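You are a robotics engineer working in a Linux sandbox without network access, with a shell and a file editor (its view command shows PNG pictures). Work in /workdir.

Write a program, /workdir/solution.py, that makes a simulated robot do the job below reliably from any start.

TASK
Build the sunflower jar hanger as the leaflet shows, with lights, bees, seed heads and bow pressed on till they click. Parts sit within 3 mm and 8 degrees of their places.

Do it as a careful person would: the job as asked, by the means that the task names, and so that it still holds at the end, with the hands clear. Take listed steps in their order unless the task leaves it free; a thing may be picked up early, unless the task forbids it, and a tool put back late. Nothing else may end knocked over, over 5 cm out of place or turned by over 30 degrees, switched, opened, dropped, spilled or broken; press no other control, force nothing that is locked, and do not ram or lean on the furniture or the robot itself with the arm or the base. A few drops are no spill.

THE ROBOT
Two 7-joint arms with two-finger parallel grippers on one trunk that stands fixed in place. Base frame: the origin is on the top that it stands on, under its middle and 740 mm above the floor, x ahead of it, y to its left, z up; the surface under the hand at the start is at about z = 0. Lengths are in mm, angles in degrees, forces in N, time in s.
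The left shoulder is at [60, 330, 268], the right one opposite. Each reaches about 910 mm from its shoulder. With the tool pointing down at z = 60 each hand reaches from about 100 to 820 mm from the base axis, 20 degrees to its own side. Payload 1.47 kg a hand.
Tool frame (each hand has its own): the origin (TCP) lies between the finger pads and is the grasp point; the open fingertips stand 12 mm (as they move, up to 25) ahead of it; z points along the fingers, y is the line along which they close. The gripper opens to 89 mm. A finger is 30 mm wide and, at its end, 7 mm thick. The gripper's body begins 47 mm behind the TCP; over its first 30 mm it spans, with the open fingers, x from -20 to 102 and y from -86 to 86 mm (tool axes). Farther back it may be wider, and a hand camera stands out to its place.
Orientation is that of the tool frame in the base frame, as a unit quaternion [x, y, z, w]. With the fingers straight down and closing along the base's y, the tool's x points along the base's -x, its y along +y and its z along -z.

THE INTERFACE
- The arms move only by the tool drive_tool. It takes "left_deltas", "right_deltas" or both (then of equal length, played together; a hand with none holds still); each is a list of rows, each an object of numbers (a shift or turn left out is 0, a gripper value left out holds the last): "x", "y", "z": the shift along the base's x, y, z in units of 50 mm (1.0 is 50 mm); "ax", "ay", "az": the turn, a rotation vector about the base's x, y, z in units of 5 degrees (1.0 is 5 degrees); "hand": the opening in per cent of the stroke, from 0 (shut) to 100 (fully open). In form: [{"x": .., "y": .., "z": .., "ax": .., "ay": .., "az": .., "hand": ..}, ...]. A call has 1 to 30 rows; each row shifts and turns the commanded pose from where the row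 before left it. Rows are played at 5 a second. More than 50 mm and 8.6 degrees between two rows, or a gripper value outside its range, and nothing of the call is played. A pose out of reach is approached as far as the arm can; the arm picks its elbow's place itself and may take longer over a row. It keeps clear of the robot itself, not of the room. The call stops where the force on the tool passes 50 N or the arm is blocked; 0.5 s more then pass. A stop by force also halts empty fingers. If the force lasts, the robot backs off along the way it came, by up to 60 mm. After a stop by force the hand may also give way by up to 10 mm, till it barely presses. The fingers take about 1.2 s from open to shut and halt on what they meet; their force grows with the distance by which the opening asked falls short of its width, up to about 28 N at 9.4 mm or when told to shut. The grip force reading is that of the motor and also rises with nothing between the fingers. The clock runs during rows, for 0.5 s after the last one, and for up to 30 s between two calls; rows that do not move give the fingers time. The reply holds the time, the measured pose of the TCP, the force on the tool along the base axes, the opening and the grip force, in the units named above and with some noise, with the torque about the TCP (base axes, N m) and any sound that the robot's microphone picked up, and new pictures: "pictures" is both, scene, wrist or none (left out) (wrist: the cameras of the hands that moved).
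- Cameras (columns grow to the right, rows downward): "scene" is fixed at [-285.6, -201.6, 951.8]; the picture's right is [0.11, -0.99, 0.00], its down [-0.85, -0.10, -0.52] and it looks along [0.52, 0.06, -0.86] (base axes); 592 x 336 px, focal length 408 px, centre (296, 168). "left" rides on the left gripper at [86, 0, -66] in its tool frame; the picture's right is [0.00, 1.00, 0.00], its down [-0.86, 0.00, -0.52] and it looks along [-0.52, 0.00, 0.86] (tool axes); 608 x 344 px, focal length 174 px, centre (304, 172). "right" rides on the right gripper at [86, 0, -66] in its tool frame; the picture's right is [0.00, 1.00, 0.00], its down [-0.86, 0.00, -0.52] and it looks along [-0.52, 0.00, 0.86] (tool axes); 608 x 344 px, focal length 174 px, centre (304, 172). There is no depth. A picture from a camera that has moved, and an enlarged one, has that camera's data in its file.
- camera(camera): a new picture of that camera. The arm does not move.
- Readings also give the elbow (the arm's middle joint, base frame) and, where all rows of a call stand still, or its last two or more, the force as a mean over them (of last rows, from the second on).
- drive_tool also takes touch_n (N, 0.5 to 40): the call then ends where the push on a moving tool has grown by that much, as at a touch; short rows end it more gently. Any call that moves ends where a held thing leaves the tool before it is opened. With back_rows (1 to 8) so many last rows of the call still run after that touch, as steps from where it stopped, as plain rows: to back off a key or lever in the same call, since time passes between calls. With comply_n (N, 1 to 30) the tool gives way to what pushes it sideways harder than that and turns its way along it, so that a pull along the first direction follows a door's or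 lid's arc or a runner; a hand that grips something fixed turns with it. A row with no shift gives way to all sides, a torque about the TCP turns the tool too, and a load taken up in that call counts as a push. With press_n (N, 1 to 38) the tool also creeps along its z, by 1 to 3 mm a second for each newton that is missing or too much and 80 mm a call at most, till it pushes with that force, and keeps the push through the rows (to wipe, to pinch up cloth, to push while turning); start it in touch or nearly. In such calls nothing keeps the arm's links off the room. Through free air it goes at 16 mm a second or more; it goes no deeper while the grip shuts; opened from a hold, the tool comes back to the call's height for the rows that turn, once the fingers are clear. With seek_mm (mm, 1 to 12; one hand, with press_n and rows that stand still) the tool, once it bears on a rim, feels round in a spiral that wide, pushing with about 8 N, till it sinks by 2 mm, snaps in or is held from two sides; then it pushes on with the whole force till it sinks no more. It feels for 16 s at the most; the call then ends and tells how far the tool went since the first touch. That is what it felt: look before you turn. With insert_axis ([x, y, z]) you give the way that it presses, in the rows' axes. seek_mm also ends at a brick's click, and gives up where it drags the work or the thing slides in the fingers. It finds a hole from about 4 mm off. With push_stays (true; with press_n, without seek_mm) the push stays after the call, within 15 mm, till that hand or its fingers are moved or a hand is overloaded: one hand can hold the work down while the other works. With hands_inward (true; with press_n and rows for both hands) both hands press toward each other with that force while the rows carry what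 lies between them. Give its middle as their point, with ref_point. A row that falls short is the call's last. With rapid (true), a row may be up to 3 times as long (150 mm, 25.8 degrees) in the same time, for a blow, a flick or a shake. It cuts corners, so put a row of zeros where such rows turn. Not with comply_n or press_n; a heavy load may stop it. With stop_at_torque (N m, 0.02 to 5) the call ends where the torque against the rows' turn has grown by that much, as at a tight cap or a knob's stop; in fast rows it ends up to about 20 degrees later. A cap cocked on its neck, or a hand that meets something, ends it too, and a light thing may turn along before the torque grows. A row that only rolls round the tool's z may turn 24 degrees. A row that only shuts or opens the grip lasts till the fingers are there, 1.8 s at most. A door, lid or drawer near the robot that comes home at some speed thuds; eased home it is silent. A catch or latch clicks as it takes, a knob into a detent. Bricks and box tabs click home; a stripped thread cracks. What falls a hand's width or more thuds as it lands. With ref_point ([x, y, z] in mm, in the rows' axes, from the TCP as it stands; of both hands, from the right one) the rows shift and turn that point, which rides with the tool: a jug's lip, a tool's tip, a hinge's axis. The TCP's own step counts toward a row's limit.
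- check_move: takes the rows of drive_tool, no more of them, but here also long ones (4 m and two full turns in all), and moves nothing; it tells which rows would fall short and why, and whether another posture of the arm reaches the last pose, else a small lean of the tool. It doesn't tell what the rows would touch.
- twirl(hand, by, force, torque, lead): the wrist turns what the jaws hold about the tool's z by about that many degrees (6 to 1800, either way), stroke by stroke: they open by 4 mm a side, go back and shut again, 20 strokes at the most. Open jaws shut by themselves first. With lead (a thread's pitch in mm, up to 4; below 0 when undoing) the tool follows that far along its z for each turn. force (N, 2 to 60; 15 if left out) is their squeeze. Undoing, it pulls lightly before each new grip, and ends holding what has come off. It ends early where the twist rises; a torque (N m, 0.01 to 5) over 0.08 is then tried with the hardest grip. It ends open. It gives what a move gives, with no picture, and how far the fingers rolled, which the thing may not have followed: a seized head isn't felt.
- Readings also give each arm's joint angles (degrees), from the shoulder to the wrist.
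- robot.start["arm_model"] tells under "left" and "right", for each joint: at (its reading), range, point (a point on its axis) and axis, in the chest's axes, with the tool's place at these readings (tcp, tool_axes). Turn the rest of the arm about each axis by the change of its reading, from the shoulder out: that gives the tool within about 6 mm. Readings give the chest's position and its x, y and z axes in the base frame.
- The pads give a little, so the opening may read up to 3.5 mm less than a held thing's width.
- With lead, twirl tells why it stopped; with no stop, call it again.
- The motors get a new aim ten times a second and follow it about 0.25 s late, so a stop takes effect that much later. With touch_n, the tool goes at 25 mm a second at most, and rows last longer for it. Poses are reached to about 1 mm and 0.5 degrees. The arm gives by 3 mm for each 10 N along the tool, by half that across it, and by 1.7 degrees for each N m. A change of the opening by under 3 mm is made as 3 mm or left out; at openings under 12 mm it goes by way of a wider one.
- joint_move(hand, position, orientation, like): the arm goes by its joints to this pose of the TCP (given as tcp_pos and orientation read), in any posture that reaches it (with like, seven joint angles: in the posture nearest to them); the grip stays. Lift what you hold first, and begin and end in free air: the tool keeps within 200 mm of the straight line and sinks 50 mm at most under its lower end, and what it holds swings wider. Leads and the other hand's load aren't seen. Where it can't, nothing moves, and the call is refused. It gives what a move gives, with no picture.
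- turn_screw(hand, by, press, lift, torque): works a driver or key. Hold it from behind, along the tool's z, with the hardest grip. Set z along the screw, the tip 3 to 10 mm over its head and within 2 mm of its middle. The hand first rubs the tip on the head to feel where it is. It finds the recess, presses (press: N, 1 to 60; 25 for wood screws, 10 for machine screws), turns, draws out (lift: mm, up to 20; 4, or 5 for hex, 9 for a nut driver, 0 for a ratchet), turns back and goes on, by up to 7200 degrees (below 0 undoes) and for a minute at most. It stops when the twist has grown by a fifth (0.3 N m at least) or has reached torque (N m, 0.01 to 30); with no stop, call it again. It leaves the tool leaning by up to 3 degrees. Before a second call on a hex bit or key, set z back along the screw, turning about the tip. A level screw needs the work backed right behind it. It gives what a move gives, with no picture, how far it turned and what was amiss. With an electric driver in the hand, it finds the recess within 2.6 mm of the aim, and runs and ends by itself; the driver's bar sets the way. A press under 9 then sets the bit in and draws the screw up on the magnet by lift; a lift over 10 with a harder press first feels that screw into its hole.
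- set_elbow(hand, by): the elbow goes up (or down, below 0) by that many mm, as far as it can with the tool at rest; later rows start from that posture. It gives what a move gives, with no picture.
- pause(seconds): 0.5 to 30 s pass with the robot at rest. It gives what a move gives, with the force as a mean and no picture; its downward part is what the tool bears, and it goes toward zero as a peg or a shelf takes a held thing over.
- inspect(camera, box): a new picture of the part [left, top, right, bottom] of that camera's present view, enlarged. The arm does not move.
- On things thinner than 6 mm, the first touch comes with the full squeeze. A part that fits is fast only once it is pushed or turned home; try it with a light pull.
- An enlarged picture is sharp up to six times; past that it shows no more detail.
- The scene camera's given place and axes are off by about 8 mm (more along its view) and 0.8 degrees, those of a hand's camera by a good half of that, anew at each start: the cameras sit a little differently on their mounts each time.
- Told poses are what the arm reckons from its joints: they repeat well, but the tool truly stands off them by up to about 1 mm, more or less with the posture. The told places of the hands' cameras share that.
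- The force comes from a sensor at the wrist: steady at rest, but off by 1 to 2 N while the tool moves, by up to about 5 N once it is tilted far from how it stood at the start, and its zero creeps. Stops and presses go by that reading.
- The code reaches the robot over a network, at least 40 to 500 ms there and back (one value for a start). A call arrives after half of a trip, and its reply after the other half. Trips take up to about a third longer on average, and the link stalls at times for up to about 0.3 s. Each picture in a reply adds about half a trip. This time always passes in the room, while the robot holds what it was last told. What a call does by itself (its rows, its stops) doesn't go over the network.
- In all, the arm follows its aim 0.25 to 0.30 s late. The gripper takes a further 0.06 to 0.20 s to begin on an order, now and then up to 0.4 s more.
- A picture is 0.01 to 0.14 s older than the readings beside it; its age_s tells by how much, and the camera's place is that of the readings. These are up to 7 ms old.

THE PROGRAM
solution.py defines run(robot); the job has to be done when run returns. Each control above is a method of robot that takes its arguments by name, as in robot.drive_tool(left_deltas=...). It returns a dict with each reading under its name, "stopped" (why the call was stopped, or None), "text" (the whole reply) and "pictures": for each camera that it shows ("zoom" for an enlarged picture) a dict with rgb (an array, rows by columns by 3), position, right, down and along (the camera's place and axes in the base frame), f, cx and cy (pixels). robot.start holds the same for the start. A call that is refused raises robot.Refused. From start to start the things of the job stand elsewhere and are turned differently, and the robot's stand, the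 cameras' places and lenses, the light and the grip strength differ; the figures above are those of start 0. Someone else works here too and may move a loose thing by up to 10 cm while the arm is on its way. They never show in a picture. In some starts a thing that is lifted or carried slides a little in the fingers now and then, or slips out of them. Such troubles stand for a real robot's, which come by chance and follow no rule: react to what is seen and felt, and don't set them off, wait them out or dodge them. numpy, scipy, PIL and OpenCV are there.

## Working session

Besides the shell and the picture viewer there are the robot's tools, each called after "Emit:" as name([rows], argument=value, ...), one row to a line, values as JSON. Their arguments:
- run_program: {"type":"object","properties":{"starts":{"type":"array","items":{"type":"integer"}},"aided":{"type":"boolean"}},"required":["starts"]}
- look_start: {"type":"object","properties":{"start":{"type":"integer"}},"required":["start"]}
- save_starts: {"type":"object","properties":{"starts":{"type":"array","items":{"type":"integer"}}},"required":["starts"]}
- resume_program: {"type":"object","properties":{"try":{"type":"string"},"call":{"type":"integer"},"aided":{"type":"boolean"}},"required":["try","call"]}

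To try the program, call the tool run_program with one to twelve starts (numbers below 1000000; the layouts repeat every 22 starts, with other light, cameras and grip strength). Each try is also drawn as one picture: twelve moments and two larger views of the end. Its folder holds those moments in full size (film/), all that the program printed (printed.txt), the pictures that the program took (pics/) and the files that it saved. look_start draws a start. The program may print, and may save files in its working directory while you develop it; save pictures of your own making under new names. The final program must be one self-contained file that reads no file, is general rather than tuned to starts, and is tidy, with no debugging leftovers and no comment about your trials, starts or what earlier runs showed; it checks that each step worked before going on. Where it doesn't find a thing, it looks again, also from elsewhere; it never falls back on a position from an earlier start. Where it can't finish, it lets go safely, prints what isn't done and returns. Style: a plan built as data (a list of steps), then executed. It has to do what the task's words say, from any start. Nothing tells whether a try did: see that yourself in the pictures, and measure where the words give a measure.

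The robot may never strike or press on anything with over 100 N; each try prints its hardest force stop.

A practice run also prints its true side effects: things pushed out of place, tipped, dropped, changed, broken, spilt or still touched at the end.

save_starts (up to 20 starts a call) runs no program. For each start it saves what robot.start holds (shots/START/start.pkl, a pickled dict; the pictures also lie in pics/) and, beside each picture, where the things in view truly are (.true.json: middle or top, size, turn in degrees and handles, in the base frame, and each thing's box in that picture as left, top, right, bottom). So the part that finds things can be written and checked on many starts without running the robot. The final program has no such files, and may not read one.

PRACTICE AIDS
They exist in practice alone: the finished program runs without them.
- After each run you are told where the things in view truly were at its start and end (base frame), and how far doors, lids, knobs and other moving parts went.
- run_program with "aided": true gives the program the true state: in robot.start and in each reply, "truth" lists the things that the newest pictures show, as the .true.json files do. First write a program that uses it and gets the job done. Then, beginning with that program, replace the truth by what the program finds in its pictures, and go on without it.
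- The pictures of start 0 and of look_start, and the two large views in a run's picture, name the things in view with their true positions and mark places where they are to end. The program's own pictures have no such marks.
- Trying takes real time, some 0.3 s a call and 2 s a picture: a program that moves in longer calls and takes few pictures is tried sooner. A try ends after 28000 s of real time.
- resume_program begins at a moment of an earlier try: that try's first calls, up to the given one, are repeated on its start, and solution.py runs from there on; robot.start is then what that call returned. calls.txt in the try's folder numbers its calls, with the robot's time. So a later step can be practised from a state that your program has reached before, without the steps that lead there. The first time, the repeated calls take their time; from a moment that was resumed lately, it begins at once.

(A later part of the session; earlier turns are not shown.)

Emit:
run_program(starts=[1,4,5,6,7,8,9,10,11], aided=true)

```text
start 1: the program ran to its end; ended at 143 s after 152 calls; force stops 0; side effects: none; picture: runs/018_start1/film.png
truly, at the start (base frame, mm): jar shaped board middle [287.0, -195.0, 27.0], turned -94.0 degrees; wooden leaf middle [579.0, -492.0, 5.0], turned 87.0 degrees; wooden leaf middle [360.0, -567.0, 5.0], turned 175.0 degrees; wooden leaf middle [607.0, -681.0, 5.0], turned -30.0 degrees; large orange petal ring middle [190.0, -546.0, 6.0], turned -101.0 degrees; large yellow petal ring middle [470.0, -547.0, 6.0], turned -93.0 degrees; small orange petal ring middle [327.0, -694.0, 6.0], turned 91.0 degrees; small yellow petal ring middle [679.0, -507.0, 6.0], turned 163.0 degrees; raffia band middle [266.0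, 64.0, 6.0], turned -93.0 degrees; welcome plate middle [457.0, 156.0, 5.0], turned -179.0 degrees; peg light middle [453.0, 276.0, 6.0], turned 34.0 degrees; peg light middle [209.0, 100.0, 6.0], turned 100.0 degrees; peg light middle [524.0, 230.0, 6.0], turned 59.0 degrees; peg light middle [573.0, 127.0, 6.0], turned 148.0 degrees; peg light middle [317.0, 209.0, 6.0], turned 116.0 degrees; resin bee middle [578.0, 215.0, 7.0], turned -160.0 degrees
truly, at the end (base frame, mm): jar shaped board middle [287.0, -195.0, 27.0], turned -94.0 degrees; wooden leaf middle [579.0, -492.0, 5.0], turned 87.0 degrees; wooden leaf middle [360.0, -567.0, 5.0], turned 175.0 degrees; wooden leaf middle [607.0, -681.0, 5.0], turned -30.0 degrees; large orange petal ring middle [190.0, -546.0, 6.0], turned -101.0 degrees; large yellow petal ring middle [470.0, -547.0, 6.0], turned -93.0 degrees; small orange petal ring middle [327.0, -694.0, 6.0], turned 91.0 degrees; small yellow petal ring middle [679.0, -507.0, 6.0], turned 163.0 degrees; raffia band middle [266.0, 64.0, 6.0], turned -93.0 degrees; welcome plate middle [457.0, 156.0, 5.0], turned -179.0 degrees; peg light middle [453.0, 276.0, 6.0], turned 34.0 degrees; peg light middle [209.0, 100.0, 6.0], turned 100.0 degrees; peg light middle [524.0, 230.0, 6.0], turned 59.0 degrees; peg light middle [573.0, 127.0, 6.0], turned 148.0 degrees; peg light middle [317.0, 209.0, 6.0], turned 116.0 degrees; resin bee middle [578.0, 215.0, 7.0], turned -160.0 degrees
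   cal left 4 [-1.36 -2.65  2.64  0.09 -0.14  0.25  2.96 -1.61  0.   -0.3 ] 0.7164937 [ 286.64 -204.41] -93.82272827302147
   cal right 4 [-5.47  4.15  0.07  0.07 -0.22 -0.04  7.63 -0.88 -0.   -0.05] 0.7181814 [ 285.62 -204.06] -93.69822964425232
unseen 34 real 135.35408425331116 sim 138.3

start 4: the program ran to its end; ended at 165 s after 158 calls; force stops 0; side effects: none; picture: runs/018_start4/film.png
truly, at the start (base frame, mm): jar shaped board middle [377.0, -175.0, 27.0], turned -45.0 degrees; wooden leaf middle [616.0, -260.0, 5.0], turned 86.0 degrees; wooden leaf middle [583.0, -530.0, 5.0], turned 62.0 degrees; wooden leaf middle [361.0, -401.0, 5.0], turned 152.0 degrees; large orange petal ring middle [433.0, -528.0, 6.0], turned 65.0 degrees; large yellow petal ring middle [834.0, -352.0, 6.0], turned -130.0 degrees; small orange petal ring middle [664.0, -439.0, 6.0], turned 43.0 degrees; small yellow petal ring middle [683.0, -326.0, 6.0], turned 130.0 degrees; raffia band middle [217.0, -305.0, 6.0], turned -115.0 degrees; welcome plate middle [-74.0, 101.0, 5.0], turned -55.0 degrees; peg light middle [353.0, 34.0, 6.0], turned -19.0 degrees; peg light middle [292.0, 151.0, 6.0], turned -157.0 degrees; peg light middle [43.0, 78.0, 6.0], turned -161.0 degrees; peg light middle [310.0, 73.0, 6.0], turned 127.0 degrees; peg light middle [425.0, -11.0, 6.0], turned 40.0 degrees; resin bee middle [273.0, 25.0, 7.0], turned -77.0 degrees
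truly, at the end (base frame, mm): jar shaped board middle [377.0, -175.0, 27.0], turned -45.0 degrees; wooden leaf middle [616.0, -260.0, 5.0], turned 86.0 degrees; wooden leaf middle [361.0, -401.0, 5.0], turned 152.0 degrees; large yellow petal ring middle [834.0, -352.0, 6.0], turned -130.0 degrees; small orange petal ring middle [664.0, -439.0, 6.0], turned 43.0 degrees; small yellow petal ring middle [683.0, -326.0, 6.0], turned 130.0 degrees; raffia band middle [217.0, -305.0, 6.0], turned -115.0 degrees; welcome plate middle [-74.0, 101.0, 5.0], turned -55.0 degrees; peg light middle [353.0, 34.0, 6.0], turned -19.0 degrees; peg light middle [292.0, 151.0, 6.0], turned -157.0 degrees; peg light middle [43.0, 78.0, 6.0], turned -161.0 degrees; peg light middle [310.0, 73.0, 6.0], turned 127.0 degrees; peg light middle [425.0, -11.0, 6.0], turned 40.0 degrees; resin bee middle [273.0, 25.0, 7.0], turned -77.0 degrees; resin bee middle [302.0, 244.0, 7.0], turned 157.0 degrees; resin bee middle [243.0, 182.0, 7.0], turned -101.0 degrees
   cal left 4 [ 3.03  1.63  9.72 -0.09  0.6  -0.27 -5.48  4.15  0.01  0.35] 0.7249842 [ 383.98 -181.59] -44.988942307043104
   cal right 4 [ 2.08  2.3   4.16 -0.12  0.32 -0.05  4.23  2.45  0.    0.06] 0.7157232 [ 383.95 -182.49] -45.03401083090215
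unseen 53 real 150.75222277641296 sim 160.7

start 5: the program ran to its end; ended at 140 s after 152 calls; force stops 0; side effects: none; picture: runs/018_start5/film.png
truly, at the start (base frame, mm): jar shaped board middle [362.0, -189.0, 27.0], turned -90.0 degrees; wooden leaf middle [140.0, -206.0, 5.0], turned 6.0 degrees; large orange petal ring middle [257.0, -552.0, 6.0], turned -7.0 degrees; large yellow petal ring middle [631.0, -593.0, 6.0], turned 133.0 degrees; small orange petal ring middle [353.0, -715.0, 6.0], turned -84.0 degrees; small yellow petal ring middle [431.0, -440.0, 6.0], turned -30.0 degrees; raffia band middle [437.0, 28.0, 6.0], turned -94.0 degrees; welcome plate middle [280.0, 340.0, 5.0], turned 134.0 degrees; peg light middle [451.0, 262.0, 6.0], turned -21.0 degrees; peg light middle [197.0, 237.0, 6.0], turned 65.0 degrees; peg light middle [128.0, 30.0, 6.0], turned -147.0 degrees; peg light middle [621.0, 69.0, 6.0], turned 6.0 degrees; peg light middle [506.0, 166.0, 6.0], turned 120.0 degrees; resin bee middle [433.0, 131.0, 7.0], turned 76.0 degrees; resin bee middle [405.0, 358.0, 7.0], turned 0.0 degrees; resin bee middle [324.0, 55.0, 7.0], turned 18.0 degrees
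truly, at the end (base frame, mm): jar shaped board middle [362.0, -189.0, 27.0], turned -90.0 degrees; wooden leaf middle [150.0, -411.0, 5.0], turned -74.0 degrees; wooden leaf middle [140.0, -206.0, 5.0], turned 6.0 degrees; large orange petal ring middle [257.0, -552.0, 6.0], turned -7.0 degrees; large yellow petal ring middle [631.0, -593.0, 6.0], turned 133.0 degrees; small orange petal ring middle [353.0, -715.0, 6.0], turned -84.0 degrees; small yellow petal ring middle [431.0, -440.0, 6.0], turned -30.0 degrees; raffia band middle [437.0, 28.0, 6.0], turned -94.0 degrees; welcome plate middle [280.0, 340.0, 5.0], turned 134.0 degrees; peg light middle [451.0, 262.0, 6.0], turned -21.0 degrees; peg light middle [197.0, 237.0, 6.0], turned 65.0 degrees; peg light middle [128.0, 30.0, 6.0], turned -147.0 degrees; peg light middle [621.0, 69.0, 6.0], turned 6.0 degrees; peg light middle [506.0, 166.0, 6.0], turned 120.0 degrees; resin bee middle [433.0, 131.0, 7.0], turned 76.0 degrees; resin bee middle [405.0, 358.0, 7.0], turned 0.0 degrees
   cal left 4 [ 1.56 -0.43  2.33  0.   -0.14 -0.15 -0.67 -0.62  0.    0.05] 0.714815 [ 362.33 -198.61] -90.42944286060273
   cal right 4 [-0.74 -2.15 -0.27  0.04 -0.5   0.4   0.74 -3.64 -0.   -0.5 ] 0.6696437 [ 362.23 -198.82] -90.5527821938134
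unseen 30 real 137.56113386154175 sim 135.1

start 6: the program ran to its end; ended at 94 s after 141 calls; force stops 0; side effects: none; picture: runs/018_start6/film.png
truly, at the start (base frame, mm): jar shaped board middle [361.0, -200.0, 27.0], turned -91.0 degrees; wooden leaf middle [200.0, -271.0, 5.0], turned 79.0 degrees; wooden leaf middle [386.0, -447.0, 5.0], turned -72.0 degrees; large orange petal ring middle [294.0, -537.0, 6.0], turned -92.0 degrees; large yellow petal ring middle [410.0, -559.0, 6.0], turned -117.0 degrees; small orange petal ring middle [309.0, -677.0, 6.0], turned -16.0 degrees; small yellow petal ring middle [549.0, -496.0, 6.0], turned -87.0 degrees; raffia band middle [325.0, 13.0, 6.0], turned -92.0 degrees; welcome plate middle [556.0, 77.0, 5.0], turned -101.0 degrees; peg light middle [557.0, 84.0, 15.0], turned 45.0 degrees; peg light middle [433.0, 19.0, 6.0], turned 133.0 degrees; peg light middle [506.0, 91.0, 6.0], turned 117.0 degrees; peg light middle [451.0, 236.0, 6.0], turned 74.0 degrees; resin bee middle [478.0, 30.0, 7.0], turned -96.0 degrees; resin bee middle [647.0, 146.0, 7.0], turned 95.0 degrees; resin bee middle [456.0, 281.0, 7.0], turned 66.0 degrees
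truly, at the end (base frame, mm): jar shaped board middle [361.0, -200.0, 27.0], turned -91.0 degrees; wooden leaf middle [200.0, -271.0, 5.0], turned 79.0 degrees; wooden leaf middle [119.0, -437.0, 5.0], turned -4.0 degrees; wooden leaf middle [386.0, -447.0, 5.0], turned -72.0 degrees; large orange petal ring middle [294.0, -537.0, 6.0], turned -92.0 degrees; large yellow petal ring middle [410.0, -559.0, 6.0], turned -117.0 degrees; small orange petal ring middle [309.0, -677.0, 6.0], turned -16.0 degrees; small yellow petal ring middle [549.0, -496.0, 6.0], turned -87.0 degrees; raffia band middle [325.0, 13.0, 6.0], turned -92.0 degrees; welcome plate middle [556.0, 77.0, 5.0], turned -101.0 degrees; peg light middle [557.0, 84.0, 15.0], turned 45.0 degrees; peg light middle [433.0, 19.0, 6.0], turned 133.0 degrees; peg light middle [171.0, -68.0, 6.0], turned -180.0 degrees; peg light middle [506.0, 91.0, 6.0], turned 117.0 degrees; peg light middle [451.0, 236.0, 6.0], turned 74.0 degrees; resin bee middle [478.0, 30.0, 7.0], turned -96.0 degrees
   cal left 4 [ 1.6  -0.37  3.87  0.41 -0.34  0.18  0.29 -1.47 -0.   -0.24] 0.69351596 [ 361.11 -209.17] -90.83728081618052
   cal right 4 [ 1.77 -3.04 10.78 -0.05  0.42  0.2  -3.2   1.56  0.   -0.14] 0.7213976 [ 361.15 -210.11] -90.78466764844148
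TROUBLE joint_move was refused: it found no way there; nothing moved
unseen 70 real 105.51676869392395 sim 91.7

start 7: the program ran to its end; ended at 118 s after 148 calls; force stops 0; side effects: none; picture: runs/018_start7/film.png
truly, at the start (base frame, mm): jar shaped board middle [348.0, -193.0, 27.0], turned -90.0 degrees; wooden leaf middle [176.0, -316.0, 5.0], turned -76.0 degrees; wooden leaf middle [386.0, -551.0, 5.0], turned 100.0 degrees; wooden leaf middle [411.0, -424.0, 5.0], turned -92.0 degrees; large orange petal ring middle [290.0, -471.0, 6.0], turned 23.0 degrees; large yellow petal ring middle [591.0, -596.0, 6.0], turned 55.0 degrees; small orange petal ring middle [465.0, -516.0, 6.0], turned 174.0 degrees; small yellow petal ring middle [484.0, -421.0, 6.0], turned -86.0 degrees; raffia band middle [505.0, 77.0, 6.0], turned 92.0 degrees; welcome plate middle [512.0, 279.0, 5.0], turned -17.0 degrees; peg light middle [516.0, 278.0, 15.0], turned -108.0 degrees; peg light middle [451.0, 165.0, 6.0], turned 115.0 degrees; peg light middle [489.0, -42.0, 6.0], turned -42.0 degrees; peg light middle [107.0, 35.0, 6.0], turned 104.0 degrees; peg light middle [179.0, -14.0, 6.0], turned 46.0 degrees; resin bee middle [319.0, 292.0, 7.0], turned 121.0 degrees
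truly, at the end (base frame, mm): jar shaped board middle [348.0, -193.0, 27.0], turned -90.0 degrees; wooden leaf middle [176.0, -316.0, 5.0], turned -76.0 degrees; wooden leaf middle [386.0, -551.0, 5.0], turned 100.0 degrees; wooden leaf middle [411.0, -424.0, 5.0], turned -92.0 degrees; large orange petal ring middle [290.0, -471.0, 6.0], turned 23.0 degrees; large yellow petal ring middle [591.0, -596.0, 6.0], turned 55.0 degrees; small orange petal ring middle [465.0, -516.0, 6.0], turned 174.0 degrees; small yellow petal ring middle [484.0, -421.0, 6.0], turned -86.0 degrees; raffia band middle [505.0, 77.0, 6.0], turned 92.0 degrees; welcome plate middle [512.0, 279.0, 5.0], turned -17.0 degrees; peg light middle [516.0, 278.0, 15.0], turned -108.0 degrees; peg light middle [451.0, 165.0, 6.0], turned 115.0 degrees; peg light middle [489.0, -42.0, 6.0], turned -42.0 degrees; peg light middle [107.0, 35.0, 6.0], turned 104.0 degrees; peg light middle [179.0, -14.0, 6.0], turned 46.0 degrees; resin bee middle [319.0, 292.0, 7.0], turned 121.0 degrees
   cal left 4 [ 2.97  3.05 -4.21  0.09 -0.19  1.05 -3.01  0.07 -0.   -1.03] 0.66659516 [ 347.99 -202.99] -89.9619031841602
   cal right 4 [-2.93 -1.22  6.16 -0.21 -0.2   0.18  3.35 -1.78 -0.   -0.21] 0.7266214 [ 348.35 -202.66] -90.07494243936095
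unseen 37 real 122.533518075943 sim 115.7

start 8: the program ran to its end; ended at 128 s after 150 calls; force stops 0; side effects: none; picture: runs/018_start8/film.png
truly, at the start (base frame, mm): jar shaped board middle [322.0, -145.0, 27.0], turned -177.0 degrees; wooden leaf middle [279.0, -312.0, 5.0], turned 21.0 degrees; wooden leaf middle [445.0, -340.0, 5.0], turned -173.0 degrees; large orange petal ring middle [343.0, -429.0, 6.0], turned -86.0 degrees; large yellow petal ring middle [347.0, -702.0, 6.0], turned -177.0 degrees; small orange petal ring middle [482.0, -657.0, 6.0], turned 69.0 degrees; small yellow petal ring middle [482.0, -503.0, 6.0], turned 61.0 degrees; raffia band middle [376.0, 29.0, 6.0], turned -85.0 degrees; welcome plate middle [299.0, 117.0, 5.0], turned 9.0 degrees; peg light middle [461.0, 195.0, 6.0], turned 151.0 degrees; peg light middle [636.0, 60.0, 6.0], turned 8.0 degrees; peg light middle [482.0, 120.0, 6.0], turned 166.0 degrees; peg light middle [303.0, 174.0, 6.0], turned 87.0 degrees; peg light middle [215.0, 110.0, 6.0], turned -164.0 degrees; resin bee middle [587.0, 104.0, 7.0], turned 62.0 degrees; resin bee middle [593.0, 245.0, 7.0], turned -125.0 degrees
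truly, at the end (base frame, mm): jar shaped board middle [322.0, -145.0, 27.0], turned -177.0 degrees; wooden leaf middle [129.0, -481.0, 5.0], turned -114.0 degrees; wooden leaf middle [279.0, -312.0, 5.0], turned 21.0 degrees; wooden leaf middle [445.0, -340.0, 5.0], turned -173.0 degrees; large orange petal ring middle [343.0, -429.0, 6.0], turned -86.0 degrees; large yellow petal ring middle [347.0, -702.0, 6.0], turned -177.0 degrees; small orange petal ring middle [482.0, -657.0, 6.0], turned 69.0 degrees; small yellow petal ring middle [482.0, -503.0, 6.0], turned 61.0 degrees; raffia band middle [376.0, 29.0, 6.0], turned -85.0 degrees; welcome plate middle [299.0, 117.0, 5.0], turned 9.0 degrees; peg light middle [461.0, 195.0, 6.0], turned 151.0 degrees; peg light middle [636.0, 60.0, 6.0], turned 8.0 degrees; peg light middle [482.0, 120.0, 6.0], turned 166.0 degrees; peg light middle [303.0, 174.0, 6.0], turned 87.0 degrees; peg light middle [215.0, 110.0, 6.0], turned -164.0 degrees; resin bee middle [587.0, 104.0, 7.0], turned 62.0 degrees
   cal left 4 [ 3.62  2.64 -2.5  -0.47 -0.26  0.09 -4.37 -2.1   0.   -0.16] 0.7032405 [ 312.27 -145.94] -176.58523739617496
   cal right 4 [ 0.69 -0.91  2.51  0.06 -0.06 -0.25  0.41 -0.55  0.    0.22] 0.6914004 [ 312.78 -144.7 ] -176.45805850791334
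unseen 19 real 129.53656458854675 sim 125.1

start 9: the program ran to its end; ended at 103 s after 152 calls; force stops 0; side effects: none; picture: runs/018_start9/film.png
truly, at the start (base frame, mm): jar shaped board middle [384.0, -215.0, 27.0], turned -81.0 degrees; wooden leaf middle [167.0, -199.0, 5.0], turned 89.0 degrees; wooden leaf middle [298.0, -611.0, 5.0], turned 147.0 degrees; wooden leaf middle [518.0, -537.0, 5.0], turned -19.0 degrees; large orange petal ring middle [251.0, -755.0, 6.0], turned 25.0 degrees; large yellow petal ring middle [222.0, -482.0, 6.0], turned -67.0 degrees; small orange petal ring middle [623.0, -672.0, 6.0], turned 179.0 degrees; small yellow petal ring middle [602.0, -492.0, 6.0], turned -175.0 degrees; raffia band middle [289.0, 21.0, 6.0], turned -97.0 degrees; welcome plate middle [299.0, 93.0, 5.0], turned 5.0 degrees; peg light middle [182.0, 102.0, 6.0], turned -137.0 degrees; peg light middle [229.0, 139.0, 6.0], turned -145.0 degrees; peg light middle [287.0, 323.0, 6.0], turned -134.0 degrees; peg light middle [218.0, -102.0, 6.0], turned 135.0 degrees; peg light middle [419.0, 31.0, 6.0], turned 40.0 degrees; resin bee middle [552.0, 88.0, 7.0], turned 60.0 degrees
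truly, at the end (base frame, mm): jar shaped board middle [384.0, -215.0, 27.0], turned -81.0 degrees; wooden leaf middle [167.0, -199.0, 5.0], turned 89.0 degrees; wooden leaf middle [298.0, -611.0, 5.0], turned 147.0 degrees; wooden leaf middle [518.0, -537.0, 5.0], turned -19.0 degrees; large orange petal ring middle [251.0, -755.0, 6.0], turned 25.0 degrees; large yellow petal ring middle [222.0, -482.0, 6.0], turned -67.0 degrees; small orange petal ring middle [623.0, -672.0, 6.0], turned 179.0 degrees; small yellow petal ring middle [602.0, -492.0, 6.0], turned -175.0 degrees; raffia band middle [289.0, 21.0, 6.0], turned -97.0 degrees; welcome plate middle [299.0, 93.0, 5.0], turned 5.0 degrees; peg light middle [182.0, 102.0, 6.0], turned -137.0 degrees; peg light middle [229.0, 139.0, 6.0], turned -145.0 degrees; peg light middle [287.0, 323.0, 6.0], turned -134.0 degrees; peg light middle [419.0, 31.0, 6.0], turned 40.0 degrees; resin bee middle [552.0, 88.0, 7.0], turned 60.0 degrees; resin bee middle [463.0, 118.0, 7.0], turned 102.0 degrees
   cal left 4 [-3.38 -3.8  -0.52  0.14  0.02 -0.02  5.05 -2.18 -0.    0.02] 0.7242017 [ 384.22 -224.91] -80.84518121122244
   cal right 4 [ 3.02  0.33  5.26  0.11  0.28 -0.26 -1.18  4.19 -0.01  0.28] 0.7060832 [ 385.41 -223.21] -80.68376051843035
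unseen 35 real 114.11810326576233 sim 101.7

start 10: the program ran to its end; ended at 106 s after 145 calls; force stops 0; side effects: none; picture: runs/018_start10/film.png
truly, at the start (base frame, mm): jar shaped board middle [279.0, -208.0, 27.0], turned -95.0 degrees; wooden leaf middle [474.0, -338.0, 5.0], turned 71.0 degrees; wooden leaf middle [550.0, -650.0, 5.0], turned 123.0 degrees; wooden leaf middle [448.0, -175.0, 5.0], turned -57.0 degrees; large orange petal ring middle [176.0, -742.0, 6.0], turned 121.0 degrees; large yellow petal ring middle [424.0, -530.0, 6.0], turned 83.0 degrees; small orange petal ring middle [362.0, -628.0, 6.0], turned -89.0 degrees; small yellow petal ring middle [361.0, -761.0, 6.0], turned -174.0 degrees; raffia band middle [250.0, 38.0, 6.0], turned -72.0 degrees; welcome plate middle [493.0, 296.0, 5.0], turned -14.0 degrees; peg light middle [453.0, 315.0, 6.0], turned -176.0 degrees; peg light middle [450.0, 161.0, 6.0], turned 92.0 degrees; peg light middle [388.0, 325.0, 6.0], turned -150.0 degrees; peg light middle [200.0, 57.0, 6.0], turned 93.0 degrees; peg light middle [215.0, 292.0, 6.0], turned 41.0 degrees; resin bee middle [215.0, 174.0, 7.0], turned -87.0 degrees
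truly, at the end (base frame, mm): jar shaped board middle [279.0, -208.0, 27.0], turned -95.0 degrees; wooden leaf middle [474.0, -338.0, 5.0], turned 71.0 degrees; wooden leaf middle [550.0, -650.0, 5.0], turned 123.0 degrees; wooden leaf middle [448.0, -175.0, 5.0], turned -57.0 degrees; large orange petal ring middle [176.0, -742.0, 6.0], turned 121.0 degrees; large yellow petal ring middle [424.0, -530.0, 6.0], turned 83.0 degrees; small orange petal ring middle [362.0, -628.0, 6.0], turned -89.0 degrees; small yellow petal ring middle [361.0, -761.0, 6.0], turned -174.0 degrees; raffia band middle [250.0, 38.0, 6.0], turned -72.0 degrees; welcome plate middle [493.0, 296.0, 5.0], turned -14.0 degrees; peg light middle [453.0, 315.0, 6.0], turned -176.0 degrees; peg light middle [450.0, 161.0, 6.0], turned 92.0 degrees; peg light middle [200.0, 57.0, 6.0], turned 93.0 degrees; peg light middle [215.0, 292.0, 6.0], turned 41.0 degrees; resin bee middle [215.0, 174.0, 7.0], turned -87.0 degrees; resin bee middle [608.0, 86.0, 7.0], turned 42.0 degrees
   cal left 4 [ 1.53 -0.64 -0.52  0.04  0.24 -0.29 -1.74 -1.88  0.    0.3 ] 0.6882638 [ 277.99 -217.61] -94.49243549974702
   cal right 4 [-4.45  5.31 -2.88 -0.09  0.09  0.14  6.29  1.82 -0.   -0.11] 0.6687374 [ 277.98 -218.65] -94.51895929975913
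unseen 38 real 111.35361099243164 sim 104.0

start 11: the program ran to its end; ended at 111 s after 146 calls; force stops 0; side effects: none; picture: runs/018_start11/film.png
truly, at the start (base frame, mm): jar shaped board middle [285.0, -238.0, 27.0], turned -89.0 degrees; wooden leaf middle [233.0, -515.0, 5.0], turned 75.0 degrees; wooden leaf middle [298.0, -616.0, 5.0], turned -70.0 degrees; wooden leaf middle [440.0, -181.0, 5.0], turned -73.0 degrees; large yellow petal ring middle [147.0, -663.0, 6.0], turned -167.0 degrees; small orange petal ring middle [396.0, -624.0, 6.0], turned -104.0 degrees; small yellow petal ring middle [504.0, -603.0, 6.0], turned 45.0 degrees; raffia band middle [260.0, -26.0, 6.0], turned -96.0 degrees; welcome plate middle [223.0, 52.0, 5.0], turned -22.0 degrees; peg light middle [147.0, 241.0, 6.0], turned 109.0 degrees; peg light middle [386.0, 197.0, 6.0], turned -155.0 degrees; peg light middle [223.0, 248.0, 6.0], turned 64.0 degrees; peg light middle [502.0, 76.0, 6.0], turned 8.0 degrees; peg light middle [399.0, 133.0, 6.0], turned 177.0 degrees; resin bee middle [470.0, 228.0, 7.0], turned 48.0 degrees; resin bee middle [452.0, 140.0, 7.0], turned 126.0 degrees
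truly, at the end (base frame, mm): jar shaped board middle [285.0, -238.0, 27.0], turned -89.0 degrees; wooden leaf middle [233.0, -515.0, 5.0], turned 75.0 degrees; wooden leaf middle [298.0, -616.0, 5.0], turned -70.0 degrees; wooden leaf middle [440.0, -181.0, 5.0], turned -73.0 degrees; large yellow petal ring middle [147.0, -663.0, 6.0], turned -167.0 degrees; small orange petal ring middle [396.0, -624.0, 6.0], turned -104.0 degrees; small yellow petal ring middle [504.0, -603.0, 6.0], turned 45.0 degrees; raffia band middle [260.0, -26.0, 6.0], turned -96.0 degrees; welcome plate middle [223.0, 52.0, 5.0], turned -22.0 degrees; peg light middle [147.0, 241.0, 6.0], turned 109.0 degrees; peg light middle [386.0, 197.0, 6.0], turned -155.0 degrees; peg light middle [223.0, 248.0, 6.0], turned 64.0 degrees; peg light middle [502.0, 76.0, 6.0], turned 8.0 degrees; peg light middle [399.0, 133.0, 6.0], turned 177.0 degrees; resin bee middle [470.0, 228.0, 7.0], turned 48.0 degrees; resin bee middle [452.0, 140.0, 7.0], turned 126.0 degrees
   cal left 4 [-3.16 -3.85  2.05 -0.12 -0.07  0.23  3.48 -3.01 -0.   -0.26] 0.7094085 [ 285.71 -246.56] -88.76849037851376
   cal right 4 [ 1.19  0.39 -0.12  0.45 -0.12  0.65 -1.57 -0.76  0.   -0.67] 0.7108383 [ 285.17 -247.84] -88.70600527107464
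unseen 30 real 120.38576102256775 sim 109.5
```

Emit:
run_program(starts=[12,13,14,15,16,17,19,20,21], aided=true)

```text
start 12: the program ran to its end; ended at 112 s after 150 calls; force stops 0; side effects: none; picture: runs/019_start12/film.png
truly, at the start (base frame, mm): jar shaped board middle [253.0, -134.0, 27.0], turned 179.0 degrees; wooden leaf middle [466.0, -345.0, 5.0], turned 83.0 degrees; wooden leaf middle [177.0, -367.0, 5.0], turned 53.0 degrees; wooden leaf middle [497.0, -731.0, 5.0], turned 6.0 degrees; large orange petal ring middle [391.0, -584.0, 6.0], turned -63.0 degrees; large yellow petal ring middle [552.0, -531.0, 6.0], turned -3.0 degrees; small orange petal ring middle [367.0, -374.0, 6.0], turned 17.0 degrees; small yellow petal ring middle [484.0, -433.0, 6.0], turned 85.0 degrees; raffia band middle [390.0, 10.0, 6.0], turned -88.0 degrees; welcome plate middle [568.0, 95.0, 5.0], turned 157.0 degrees; peg light middle [550.0, 299.0, 6.0], turned 35.0 degrees; peg light middle [253.0, 310.0, 6.0], turned 150.0 degrees; peg light middle [436.0, 232.0, 6.0], turned -177.0 degrees; peg light middle [223.0, 48.0, 6.0], turned 165.0 degrees; peg light middle [497.0, -116.0, 6.0], turned 132.0 degrees; resin bee middle [479.0, 207.0, 7.0], turned -161.0 degrees
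truly, at the end (base frame, mm): jar shaped board middle [253.0, -134.0, 27.0], turned 179.0 degrees; wooden leaf middle [466.0, -345.0, 5.0], turned 83.0 degrees; wooden leaf middle [177.0, -367.0, 5.0], turned 53.0 degrees; wooden leaf middle [497.0, -731.0, 5.0], turned 6.0 degrees; large orange petal ring middle [391.0, -584.0, 6.0], turned -63.0 degrees; large yellow petal ring middle [552.0, -531.0, 6.0], turned -3.0 degrees; small orange petal ring middle [367.0, -374.0, 6.0], turned 17.0 degrees; small yellow petal ring middle [484.0, -433.0, 6.0], turned 85.0 degrees; raffia band middle [390.0, 10.0, 6.0], turned -88.0 degrees; welcome plate middle [568.0, 95.0, 5.0], turned 157.0 degrees; peg light middle [550.0, 299.0, 6.0], turned 35.0 degrees; peg light middle [253.0, 310.0, 6.0], turned 150.0 degrees; peg light middle [436.0, 232.0, 6.0], turned -177.0 degrees; peg light middle [223.0, 48.0, 6.0], turned 165.0 degrees; peg light middle [497.0, -116.0, 6.0], turned 132.0 degrees; resin bee middle [479.0, 207.0, 7.0], turned -161.0 degrees
   cal left 4 [-3.86  1.33 -0.01  0.18 -0.21 -0.3  -0.77  4.83  0.    0.23] 0.69713265 [ 243.19 -133.8 ] 179.44828930808188
   cal right 4 [ 3.2   3.86 -2.04 -0.    0.01  0.01 -4.39 -1.84 -0.   -0.04] 0.7253618 [ 243.28 -132.75] 179.4767184044383
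unseen 44 real 113.41123056411743 sim 110.0

start 13: the program ran to its end; ended at 104 s after 147 calls; force stops 0; side effects: none; picture: runs/019_start13/film.png
truly, at the start (base frame, mm): jar shaped board middle [343.0, -191.0, 27.0], turned -90.0 degrees; wooden leaf middle [142.0, -260.0, 5.0], turned 113.0 degrees; wooden leaf middle [272.0, -426.0, 5.0], turned -173.0 degrees; wooden leaf middle [437.0, -417.0, 5.0], turned 67.0 degrees; large orange petal ring middle [138.0, -534.0, 6.0], turned -134.0 degrees; large yellow petal ring middle [270.0, -603.0, 6.0], turned -103.0 degrees; small orange petal ring middle [598.0, -495.0, 6.0], turned -16.0 degrees; small yellow petal ring middle [394.0, -508.0, 6.0], turned -96.0 degrees; raffia band middle [306.0, 28.0, 6.0], turned -95.0 degrees; welcome plate middle [449.0, 321.0, 5.0], turned 49.0 degrees; peg light middle [423.0, 17.0, 6.0], turned 173.0 degrees; peg light middle [490.0, -48.0, 6.0], turned -91.0 degrees; peg light middle [550.0, 187.0, 6.0], turned 97.0 degrees; peg light middle [618.0, 86.0, 6.0], turned 34.0 degrees; peg light middle [203.0, -56.0, 6.0], turned -127.0 degrees; resin bee middle [316.0, 322.0, 7.0], turned -52.0 degrees
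truly, at the end (base frame, mm): jar shaped board middle [343.0, -191.0, 27.0], turned -90.0 degrees; wooden leaf middle [142.0, -260.0, 5.0], turned 113.0 degrees; wooden leaf middle [272.0, -426.0, 5.0], turned -173.0 degrees; wooden leaf middle [437.0, -417.0, 5.0], turned 67.0 degrees; large orange petal ring middle [138.0, -534.0, 6.0], turned -134.0 degrees; small orange petal ring middle [598.0, -495.0, 6.0], turned -16.0 degrees; small yellow petal ring middle [394.0, -508.0, 6.0], turned -96.0 degrees; raffia band middle [306.0, 28.0, 6.0], turned -95.0 degrees; welcome plate middle [449.0, 321.0, 5.0], turned 49.0 degrees; peg light middle [423.0, 17.0, 6.0], turned 173.0 degrees; peg light middle [490.0, -48.0, 6.0], turned -91.0 degrees; peg light middle [618.0, 86.0, 6.0], turned 34.0 degrees; peg light middle [203.0, -56.0, 6.0], turned -127.0 degrees; resin bee middle [316.0, 322.0, 7.0], turned -52.0 degrees; resin bee middle [473.0, 10.0, 7.0], turned -162.0 degrees; resin bee middle [559.0, 106.0, 7.0], turned 34.0 degrees
   cal left 4 [-1.74 -1.54 -1.52 -0.15 -0.   -0.3   2.01 -0.5  -0.    0.23] 0.67301273 [ 343.47 -200.6 ] -90.00378009197571
   cal right 4 [-0.95  0.77 -0.97  0.19 -0.02 -0.1   0.5  -0.75 -0.    0.08] 0.71737814 [ 343.15 -200.41] -90.02975828195818
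unseen 58 real 111.11393570899963 sim 102.4

start 14: the program ran to its end; ended at 109 s after 146 calls; force stops 0; side effects: none; picture: runs/019_start14/film.png
truly, at the start (base frame, mm): jar shaped board middle [341.0, -189.0, 27.0], turned -89.0 degrees; wooden leaf middle [318.0, -415.0, 5.0], turned -99.0 degrees; wooden leaf middle [215.0, -412.0, 5.0], turned 18.0 degrees; large orange petal ring middle [304.0, -553.0, 6.0], turned 15.0 degrees; large yellow petal ring middle [455.0, -555.0, 6.0], turned -48.0 degrees; small orange petal ring middle [319.0, -741.0, 6.0], turned 89.0 degrees; small yellow petal ring middle [405.0, -429.0, 6.0], turned -84.0 degrees; raffia band middle [324.0, 25.0, 6.0], turned 81.0 degrees; welcome plate middle [299.0, 113.0, 5.0], turned -27.0 degrees; peg light middle [447.0, 22.0, 6.0], turned 101.0 degrees; peg light middle [497.0, -81.0, 6.0], turned 49.0 degrees; peg light middle [283.0, 311.0, 6.0], turned 172.0 degrees; peg light middle [399.0, 302.0, 6.0], turned 131.0 degrees; peg light middle [150.0, -119.0, 6.0], turned 146.0 degrees; resin bee middle [592.0, 77.0, 7.0], turned -137.0 degrees; resin bee middle [497.0, 48.0, 7.0], turned 65.0 degrees
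truly, at the end (base frame, mm): jar shaped board middle [341.0, -189.0, 27.0], turned -89.0 degrees; wooden leaf middle [94.0, -469.0, 5.0], turned -3.0 degrees; wooden leaf middle [318.0, -415.0, 5.0], turned -99.0 degrees; wooden leaf middle [215.0, -412.0, 5.0], turned 18.0 degrees; large orange petal ring middle [304.0, -553.0, 6.0], turned 15.0 degrees; large yellow petal ring middle [455.0, -555.0, 6.0], turned -48.0 degrees; small orange petal ring middle [319.0, -741.0, 6.0], turned 89.0 degrees; small yellow petal ring middle [405.0, -429.0, 6.0], turned -84.0 degrees; raffia band middle [324.0, 25.0, 6.0], turned 81.0 degrees; welcome plate middle [299.0, 113.0, 5.0], turned -27.0 degrees; peg light middle [447.0, 22.0, 6.0], turned 101.0 degrees; peg light middle [497.0, -81.0, 6.0], turned 49.0 degrees; peg light middle [150.0, -119.0, 6.0], turned 146.0 degrees; resin bee middle [592.0, 77.0, 7.0], turned -137.0 degrees; resin bee middle [497.0, 48.0, 7.0], turned 65.0 degrees; resin bee middle [533.0, 220.0, 7.0], turned 30.0 degrees
   cal left 4 [-0.4  -1.54  2.9  -0.07  0.06 -0.25  0.37 -0.69  0.    0.27] 0.71262056 [ 341.49 -197.68] -88.75263598564229
   cal right 4 [-2.26  0.36 -1.71 -0.34  0.54 -0.54  0.76  1.15  0.    0.6 ] 0.708252 [ 339.58 -197.64] -88.66613265052358
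unseen 45 real 112.5384213924408 sim 107.2

start 15: the program ran to its end; ended at 131 s after 147 calls; force stops 0; side effects: none; picture: runs/019_start15/film.png
truly, at the start (base frame, mm): jar shaped board middle [348.0, -207.0, 27.0], turned -89.0 degrees; wooden leaf middle [259.0, -733.0, 5.0], turned 2.0 degrees; wooden leaf middle [308.0, -646.0, 5.0], turned -174.0 degrees; wooden leaf middle [404.0, -593.0, 5.0], turned -51.0 degrees; large orange petal ring middle [94.0, -473.0, 6.0], turned 56.0 degrees; large yellow petal ring middle [441.0, -485.0, 6.0], turned 85.0 degrees; small orange petal ring middle [585.0, -600.0, 6.0], turned -109.0 degrees; small yellow petal ring middle [568.0, -708.0, 6.0], turned 94.0 degrees; raffia band middle [234.0, 13.0, 6.0], turned -90.0 degrees; welcome plate middle [130.0, -168.0, 5.0], turned -31.0 degrees; peg light middle [162.0, 337.0, 6.0], turned 99.0 degrees; peg light middle [485.0, 23.0, 6.0], turned 93.0 degrees; peg light middle [456.0, 86.0, 6.0], turned 153.0 degrees; peg light middle [298.0, 273.0, 6.0], turned 77.0 degrees; peg light middle [419.0, 290.0, 6.0], turned 118.0 degrees; resin bee middle [187.0, 136.0, 7.0], turned 137.0 degrees
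truly, at the end (base frame, mm): jar shaped board middle [348.0, -207.0, 27.0], turned -89.0 degrees; wooden leaf middle [259.0, -733.0, 5.0], turned 2.0 degrees; wooden leaf middle [308.0, -646.0, 5.0], turned -174.0 degrees; wooden leaf middle [404.0, -593.0, 5.0], turned -51.0 degrees; large orange petal ring middle [94.0, -473.0, 6.0], turned 56.0 degrees; large yellow petal ring middle [441.0, -485.0, 6.0], turned 85.0 degrees; small orange petal ring middle [585.0, -600.0, 6.0], turned -109.0 degrees; small yellow petal ring middle [568.0, -708.0, 6.0], turned 94.0 degrees; raffia band middle [234.0, 13.0, 6.0], turned -90.0 degrees; welcome plate middle [130.0, -168.0, 5.0], turned -31.0 degrees; peg light middle [162.0, 337.0, 6.0], turned 99.0 degrees; peg light middle [485.0, 23.0, 6.0], turned 93.0 degrees; peg light middle [456.0, 86.0, 6.0], turned 153.0 degrees; peg light middle [298.0, 273.0, 6.0], turned 77.0 degrees; peg light middle [419.0, 290.0, 6.0], turned 118.0 degrees; resin bee middle [187.0, 136.0, 7.0], turned 137.0 degrees
   cal left 4 [-1.36  7.04  6.99 -0.23 -0.38 -0.02  0.02  9.66  0.   -0.05] 0.6793271 [ 348.11 -215.89] -88.59952347713678
   cal right 4 [ 2.13  1.64  5.22  0.03 -0.27  0.57  0.82  2.56 -0.   -0.62] 0.70997614 [ 348.05 -215.5 ] -88.843225094871
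unseen 56 real 127.14783477783203 sim 127.7

start 16: the program ran to its end; ended at 117 s after 148 calls; force stops 0; side effects: none; picture: runs/019_start16/film.png
truly, at the start (base frame, mm): jar shaped board middle [321.0, -202.0, 27.0], turned 88.0 degrees; wooden leaf middle [180.0, -511.0, 5.0], turned 86.0 degrees; wooden leaf middle [478.0, -305.0, 5.0], turned -163.0 degrees; wooden leaf middle [289.0, -428.0, 5.0], turned -4.0 degrees; large orange petal ring middle [305.0, -525.0, 6.0], turned -93.0 degrees; large yellow petal ring middle [414.0, -478.0, 6.0], turned 96.0 degrees; small orange petal ring middle [489.0, -710.0, 6.0], turned 121.0 degrees; small yellow petal ring middle [600.0, -476.0, 6.0], turned -16.0 degrees; raffia band middle [323.0, 30.0, 6.0], turned 85.0 degrees; welcome plate middle [581.0, 260.0, 5.0], turned -115.0 degrees; peg light middle [192.0, 105.0, 6.0], turned 163.0 degrees; peg light middle [479.0, 78.0, 6.0], turned 110.0 degrees; peg light middle [435.0, 62.0, 6.0], turned -176.0 degrees; peg light middle [224.0, 267.0, 6.0], turned 144.0 degrees; peg light middle [491.0, -129.0, 6.0], turned 27.0 degrees; resin bee middle [458.0, 335.0, 7.0], turned 125.0 degrees
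truly, at the end (base frame, mm): jar shaped board middle [321.0, -202.0, 27.0], turned 88.0 degrees; wooden leaf middle [180.0, -511.0, 5.0], turned 86.0 degrees; wooden leaf middle [478.0, -305.0, 5.0], turned -163.0 degrees; wooden leaf middle [289.0, -428.0, 5.0], turned -4.0 degrees; large orange petal ring middle [305.0, -525.0, 6.0], turned -93.0 degrees; large yellow petal ring middle [414.0, -478.0, 6.0], turned 96.0 degrees; small orange petal ring middle [489.0, -710.0, 6.0], turned 121.0 degrees; small yellow petal ring middle [600.0, -476.0, 6.0], turned -16.0 degrees; raffia band middle [323.0, 30.0, 6.0], turned 85.0 degrees; welcome plate middle [581.0, 260.0, 5.0], turned -115.0 degrees; peg light middle [192.0, 105.0, 6.0], turned 163.0 degrees; peg light middle [479.0, 78.0, 6.0], turned 110.0 degrees; peg light middle [435.0, 62.0, 6.0], turned -176.0 degrees; peg light middle [224.0, 267.0, 6.0], turned 144.0 degrees; peg light middle [491.0, -129.0, 6.0], turned 27.0 degrees; resin bee middle [458.0, 335.0, 7.0], turned 125.0 degrees
   cal left 4 [-0.67 -0.54  2.6   0.02  0.02 -0.32 -0.6   0.06  0.    0.3 ] 0.7067925 [ 321.38 -192.84] 88.10846817111103
   cal right 4 [-0.34  0.44 -3.17 -0.21 -0.39 -0.3  -2.17  0.6   0.    0.25] 0.72792625 [ 321.26 -192.47] 88.08926618128646
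unseen 41 real 112.2157301902771 sim 114.7

start 17: the program ran to its end; ended at 104 s after 145 calls; force stops 0; side effects: none; picture: runs/019_start17/film.png
truly, at the start (base frame, mm): jar shaped board middle [343.0, -191.0, 27.0], turned -90.0 degrees; wooden leaf middle [188.0, -400.0, 5.0], turned -47.0 degrees; wooden leaf middle [161.0, -515.0, 5.0], turned 176.0 degrees; wooden leaf middle [479.0, -591.0, 5.0], turned -91.0 degrees; large orange petal ring middle [284.0, -459.0, 6.0], turned 3.0 degrees; large yellow petal ring middle [375.0, -573.0, 6.0], turned 176.0 degrees; small orange petal ring middle [377.0, -735.0, 6.0], turned -157.0 degrees; small yellow petal ring middle [419.0, -429.0, 6.0], turned -45.0 degrees; raffia band middle [364.0, 23.0, 6.0], turned -95.0 degrees; welcome plate middle [229.0, 139.0, 5.0], turned -90.0 degrees; peg light middle [436.0, 120.0, 6.0], turned -171.0 degrees; peg light middle [537.0, 291.0, 6.0], turned 114.0 degrees; peg light middle [165.0, -51.0, 6.0], turned -178.0 degrees; peg light middle [237.0, 324.0, 6.0], turned 68.0 degrees; peg light middle [317.0, 234.0, 6.0], turned -149.0 degrees; resin bee middle [443.0, 193.0, 7.0], turned -110.0 degrees
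truly, at the end (base frame, mm): jar shaped board middle [343.0, -191.0, 27.0], turned -90.0 degrees; wooden leaf middle [188.0, -400.0, 5.0], turned -47.0 degrees; wooden leaf middle [161.0, -515.0, 5.0], turned 176.0 degrees; wooden leaf middle [479.0, -591.0, 5.0], turned -91.0 degrees; large orange petal ring middle [284.0, -459.0, 6.0], turned 3.0 degrees; large yellow petal ring middle [375.0, -573.0, 6.0], turned 176.0 degrees; small orange petal ring middle [377.0, -735.0, 6.0], turned -157.0 degrees; small yellow petal ring middle [419.0, -429.0, 6.0], turned -45.0 degrees; raffia band middle [364.0, 23.0, 6.0], turned -95.0 degrees; welcome plate middle [229.0, 139.0, 5.0], turned -90.0 degrees; peg light middle [436.0, 120.0, 6.0], turned -171.0 degrees; peg light middle [537.0, 291.0, 6.0], turned 114.0 degrees; peg light middle [165.0, -51.0, 6.0], turned -178.0 degrees; peg light middle [237.0, 324.0, 6.0], turned 68.0 degrees; peg light middle [317.0, 234.0, 6.0], turned -149.0 degrees; resin bee middle [443.0, 193.0, 7.0], turned -110.0 degrees
   cal left 4 [ 5.71 -5.16  3.09  0.08 -0.01  0.1  -3.64 -6.62  0.   -0.12] 0.6907296 [ 342.23 -199.87] -90.04022349636315
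   cal right 4 [ 1.07 -0.79  1.96 -0.15 -0.41 -0.12  1.96 -0.54  0.   -0.05] 0.54693156 [ 341.73 -201.02] -90.18324233238981
unseen 44 real 109.07547545433044 sim 102.2

start 19: the program ran to its end; ended at 153 s after 146 calls; force stops 0; side effects: none; picture: runs/019_start19/film.png
truly, at the start (base frame, mm): jar shaped board middle [326.0, -197.0, 27.0], turned -92.0 degrees; wooden leaf middle [279.0, -456.0, 5.0], turned -86.0 degrees; wooden leaf middle [390.0, -455.0, 5.0], turned 175.0 degrees; wooden leaf middle [153.0, -501.0, 5.0], turned -39.0 degrees; large orange petal ring middle [307.0, -583.0, 6.0], turned 5.0 degrees; large yellow petal ring middle [595.0, -493.0, 6.0], turned -112.0 degrees; small orange petal ring middle [386.0, -755.0, 6.0], turned -109.0 degrees; small yellow petal ring middle [479.0, -540.0, 6.0], turned -14.0 degrees; raffia band middle [323.0, 22.0, 6.0], turned -88.0 degrees; welcome plate middle [585.0, 125.0, 5.0], turned -49.0 degrees; peg light middle [446.0, 30.0, 6.0], turned 117.0 degrees; peg light middle [433.0, 247.0, 6.0], turned -158.0 degrees; peg light middle [501.0, 274.0, 6.0], turned 50.0 degrees; peg light middle [479.0, -113.0, 6.0], turned -54.0 degrees; peg light middle [107.0, -70.0, 6.0], turned -145.0 degrees; resin bee middle [468.0, 86.0, 7.0], turned 153.0 degrees
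truly, at the end (base frame, mm): jar shaped board middle [326.0, -197.0, 27.0], turned -92.0 degrees; wooden leaf middle [279.0, -456.0, 5.0], turned -86.0 degrees; wooden leaf middle [390.0, -455.0, 5.0], turned 175.0 degrees; wooden leaf middle [153.0, -501.0, 5.0], turned -39.0 degrees; large orange petal ring middle [307.0, -583.0, 6.0], turned 5.0 degrees; large yellow petal ring middle [595.0, -493.0, 6.0], turned -112.0 degrees; small orange petal ring middle [386.0, -755.0, 6.0], turned -109.0 degrees; small yellow petal ring middle [479.0, -540.0, 6.0], turned -14.0 degrees; raffia band middle [323.0, 22.0, 6.0], turned -88.0 degrees; welcome plate middle [585.0, 125.0, 5.0], turned -49.0 degrees; peg light middle [446.0, 30.0, 6.0], turned 117.0 degrees; peg light middle [433.0, 247.0, 6.0], turned -158.0 degrees; peg light middle [501.0, 274.0, 6.0], turned 50.0 degrees; peg light middle [479.0, -113.0, 6.0], turned -54.0 degrees; peg light middle [107.0, -70.0, 6.0], turned -145.0 degrees; resin bee middle [468.0, 86.0, 7.0], turned 153.0 degrees
   cal left 4 [-1.5  -0.68 -6.24  0.22 -0.13 -0.04  3.17 -1.75  0.    0.03] 0.72605866 [ 325.26 -206.58] -92.2914501258316
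   cal right 4 [-1.43  0.51  0.57  0.27 -0.51 -0.64  2.65 -2.71 -0.    0.5 ] 0.707461 [ 326.33 -206.52] -92.28886930469986
unseen 35 real 132.21634554862976 sim 147.6

start 20: the program ran to its end; ended at 108 s after 151 calls; force stops 0; side effects: none; picture: runs/019_start20/film.png
truly, at the start (base frame, mm): jar shaped board middle [295.0, -167.0, 27.0], turned 174.0 degrees; wooden leaf middle [473.0, -484.0, 5.0], turned -149.0 degrees; wooden leaf middle [150.0, -478.0, 5.0], turned -169.0 degrees; wooden leaf middle [331.0, -376.0, 5.0], turned -128.0 degrees; large orange petal ring middle [311.0, -718.0, 6.0], turned 151.0 degrees; large yellow petal ring middle [209.0, -376.0, 6.0], turned -8.0 degrees; small orange petal ring middle [455.0, -709.0, 6.0], turned 70.0 degrees; small yellow petal ring middle [403.0, -592.0, 6.0], turned -37.0 degrees; raffia band middle [280.0, 20.0, 6.0], turned 98.0 degrees; welcome plate middle [523.0, 230.0, 5.0], turned -22.0 degrees; peg light middle [446.0, 300.0, 6.0], turned 24.0 degrees; peg light middle [474.0, 61.0, 6.0], turned 161.0 degrees; peg light middle [487.0, 4.0, 6.0], turned -9.0 degrees; peg light middle [587.0, 304.0, 6.0], turned 76.0 degrees; peg light middle [420.0, 4.0, 6.0], turned 139.0 degrees; resin bee middle [133.0, 74.0, 7.0], turned 54.0 degrees
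truly, at the end (base frame, mm): jar shaped board middle [295.0, -167.0, 27.0], turned 174.0 degrees; wooden leaf middle [473.0, -484.0, 5.0], turned -149.0 degrees; wooden leaf middle [150.0, -478.0, 5.0], turned -169.0 degrees; wooden leaf middle [331.0, -376.0, 5.0], turned -128.0 degrees; large orange petal ring middle [311.0, -718.0, 6.0], turned 151.0 degrees; large yellow petal ring middle [209.0, -376.0, 6.0], turned -8.0 degrees; small orange petal ring middle [455.0, -709.0, 6.0], turned 70.0 degrees; small yellow petal ring middle [403.0, -592.0, 6.0], turned -37.0 degrees; raffia band middle [280.0, 20.0, 6.0], turned 98.0 degrees; welcome plate middle [523.0, 230.0, 5.0], turned -22.0 degrees; peg light middle [446.0, 300.0, 6.0], turned 24.0 degrees; peg light middle [474.0, 61.0, 6.0], turned 161.0 degrees; peg light middle [487.0, 4.0, 6.0], turned -9.0 degrees; peg light middle [587.0, 304.0, 6.0], turned 76.0 degrees; peg light middle [420.0, 4.0, 6.0], turned 139.0 degrees; resin bee middle [133.0, 74.0, 7.0], turned 54.0 degrees
   cal left 4 [-1.64  0.17  0.97 -0.41  0.23  0.4  -2.11  1.22  0.   -0.38] 0.7099616 [ 285.58 -166.88] 173.6558524515633
   cal right 4 [ 1.33 -0.55  0.66  0.41 -0.13 -0.17  2.04 -1.15 -0.    0.11] 0.6921571 [ 284.9  -166.46] 173.61509034837525
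unseen 36 real 108.85550045967102 sim 106.2

start 21: the program ran to its end; ended at 123 s after 149 calls; force stops 0; side effects: none; picture: runs/019_start21/film.png
truly, at the start (base frame, mm): jar shaped board middle [356.0, -209.0, 27.0], turned -91.0 degrees; wooden leaf middle [234.0, -609.0, 5.0], turned 110.0 degrees; wooden leaf middle [445.0, -729.0, 5.0], turned 138.0 degrees; large orange petal ring middle [567.0, -520.0, 6.0], turned 38.0 degrees; large yellow petal ring middle [259.0, -478.0, 6.0], turned -164.0 degrees; small orange petal ring middle [438.0, -608.0, 6.0], turned 84.0 degrees; small yellow petal ring middle [422.0, -479.0, 6.0], turned -96.0 degrees; raffia band middle [342.0, 16.0, 6.0], turned -78.0 degrees; welcome plate middle [418.0, 356.0, 5.0], turned -133.0 degrees; peg light middle [500.0, -8.0, 6.0], turned 3.0 degrees; peg light middle [519.0, 109.0, 6.0], turned 61.0 degrees; peg light middle [630.0, 190.0, 6.0], turned 45.0 degrees; resin bee middle [657.0, 96.0, 7.0], turned 28.0 degrees; resin bee middle [521.0, 281.0, 7.0], turned 17.0 degrees; resin bee middle [564.0, 125.0, 7.0], turned -96.0 degrees; red seed head middle [360.0, -636.0, 6.0], turned 83.0 degrees
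truly, at the end (base frame, mm): jar shaped board middle [356.0, -209.0, 27.0], turned -91.0 degrees; wooden leaf middle [141.0, -266.0, 5.0], turned -122.0 degrees; wooden leaf middle [445.0, -729.0, 5.0], turned 138.0 degrees; large orange petal ring middle [567.0, -520.0, 6.0], turned 38.0 degrees; large yellow petal ring middle [259.0, -478.0, 6.0], turned -164.0 degrees; small orange petal ring middle [438.0, -608.0, 6.0], turned 84.0 degrees; small yellow petal ring middle [422.0, -479.0, 6.0], turned -96.0 degrees; raffia band middle [342.0, 16.0, 6.0], turned -78.0 degrees; welcome plate middle [418.0, 356.0, 5.0], turned -133.0 degrees; peg light middle [151.0, -43.0, 6.0], turned 111.0 degrees; peg light middle [500.0, -8.0, 6.0], turned 3.0 degrees; peg light middle [519.0, 109.0, 6.0], turned 61.0 degrees; peg light middle [203.0, -174.0, 6.0], turned -128.0 degrees; resin bee middle [657.0, 96.0, 7.0], turned 28.0 degrees; resin bee middle [564.0, 125.0, 7.0], turned -96.0 degrees; brown seed head middle [497.0, -294.0, 6.0], turned -64.0 degrees
   cal left 4 [-0.36  2.    8.26  0.25  0.21 -0.57 -1.23  1.91 -0.    0.6 ] 0.721189 [ 356.32 -218.02] -90.47087769931261
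   cal right 4 [ 5.08  1.4  -4.21 -0.43 -0.79  0.53  0.47  2.93 -0.   -0.66] 0.6938634 [ 355.93 -218.19] -90.4717672341216
unseen 36 real 119.61373114585876 sim 120.1
```

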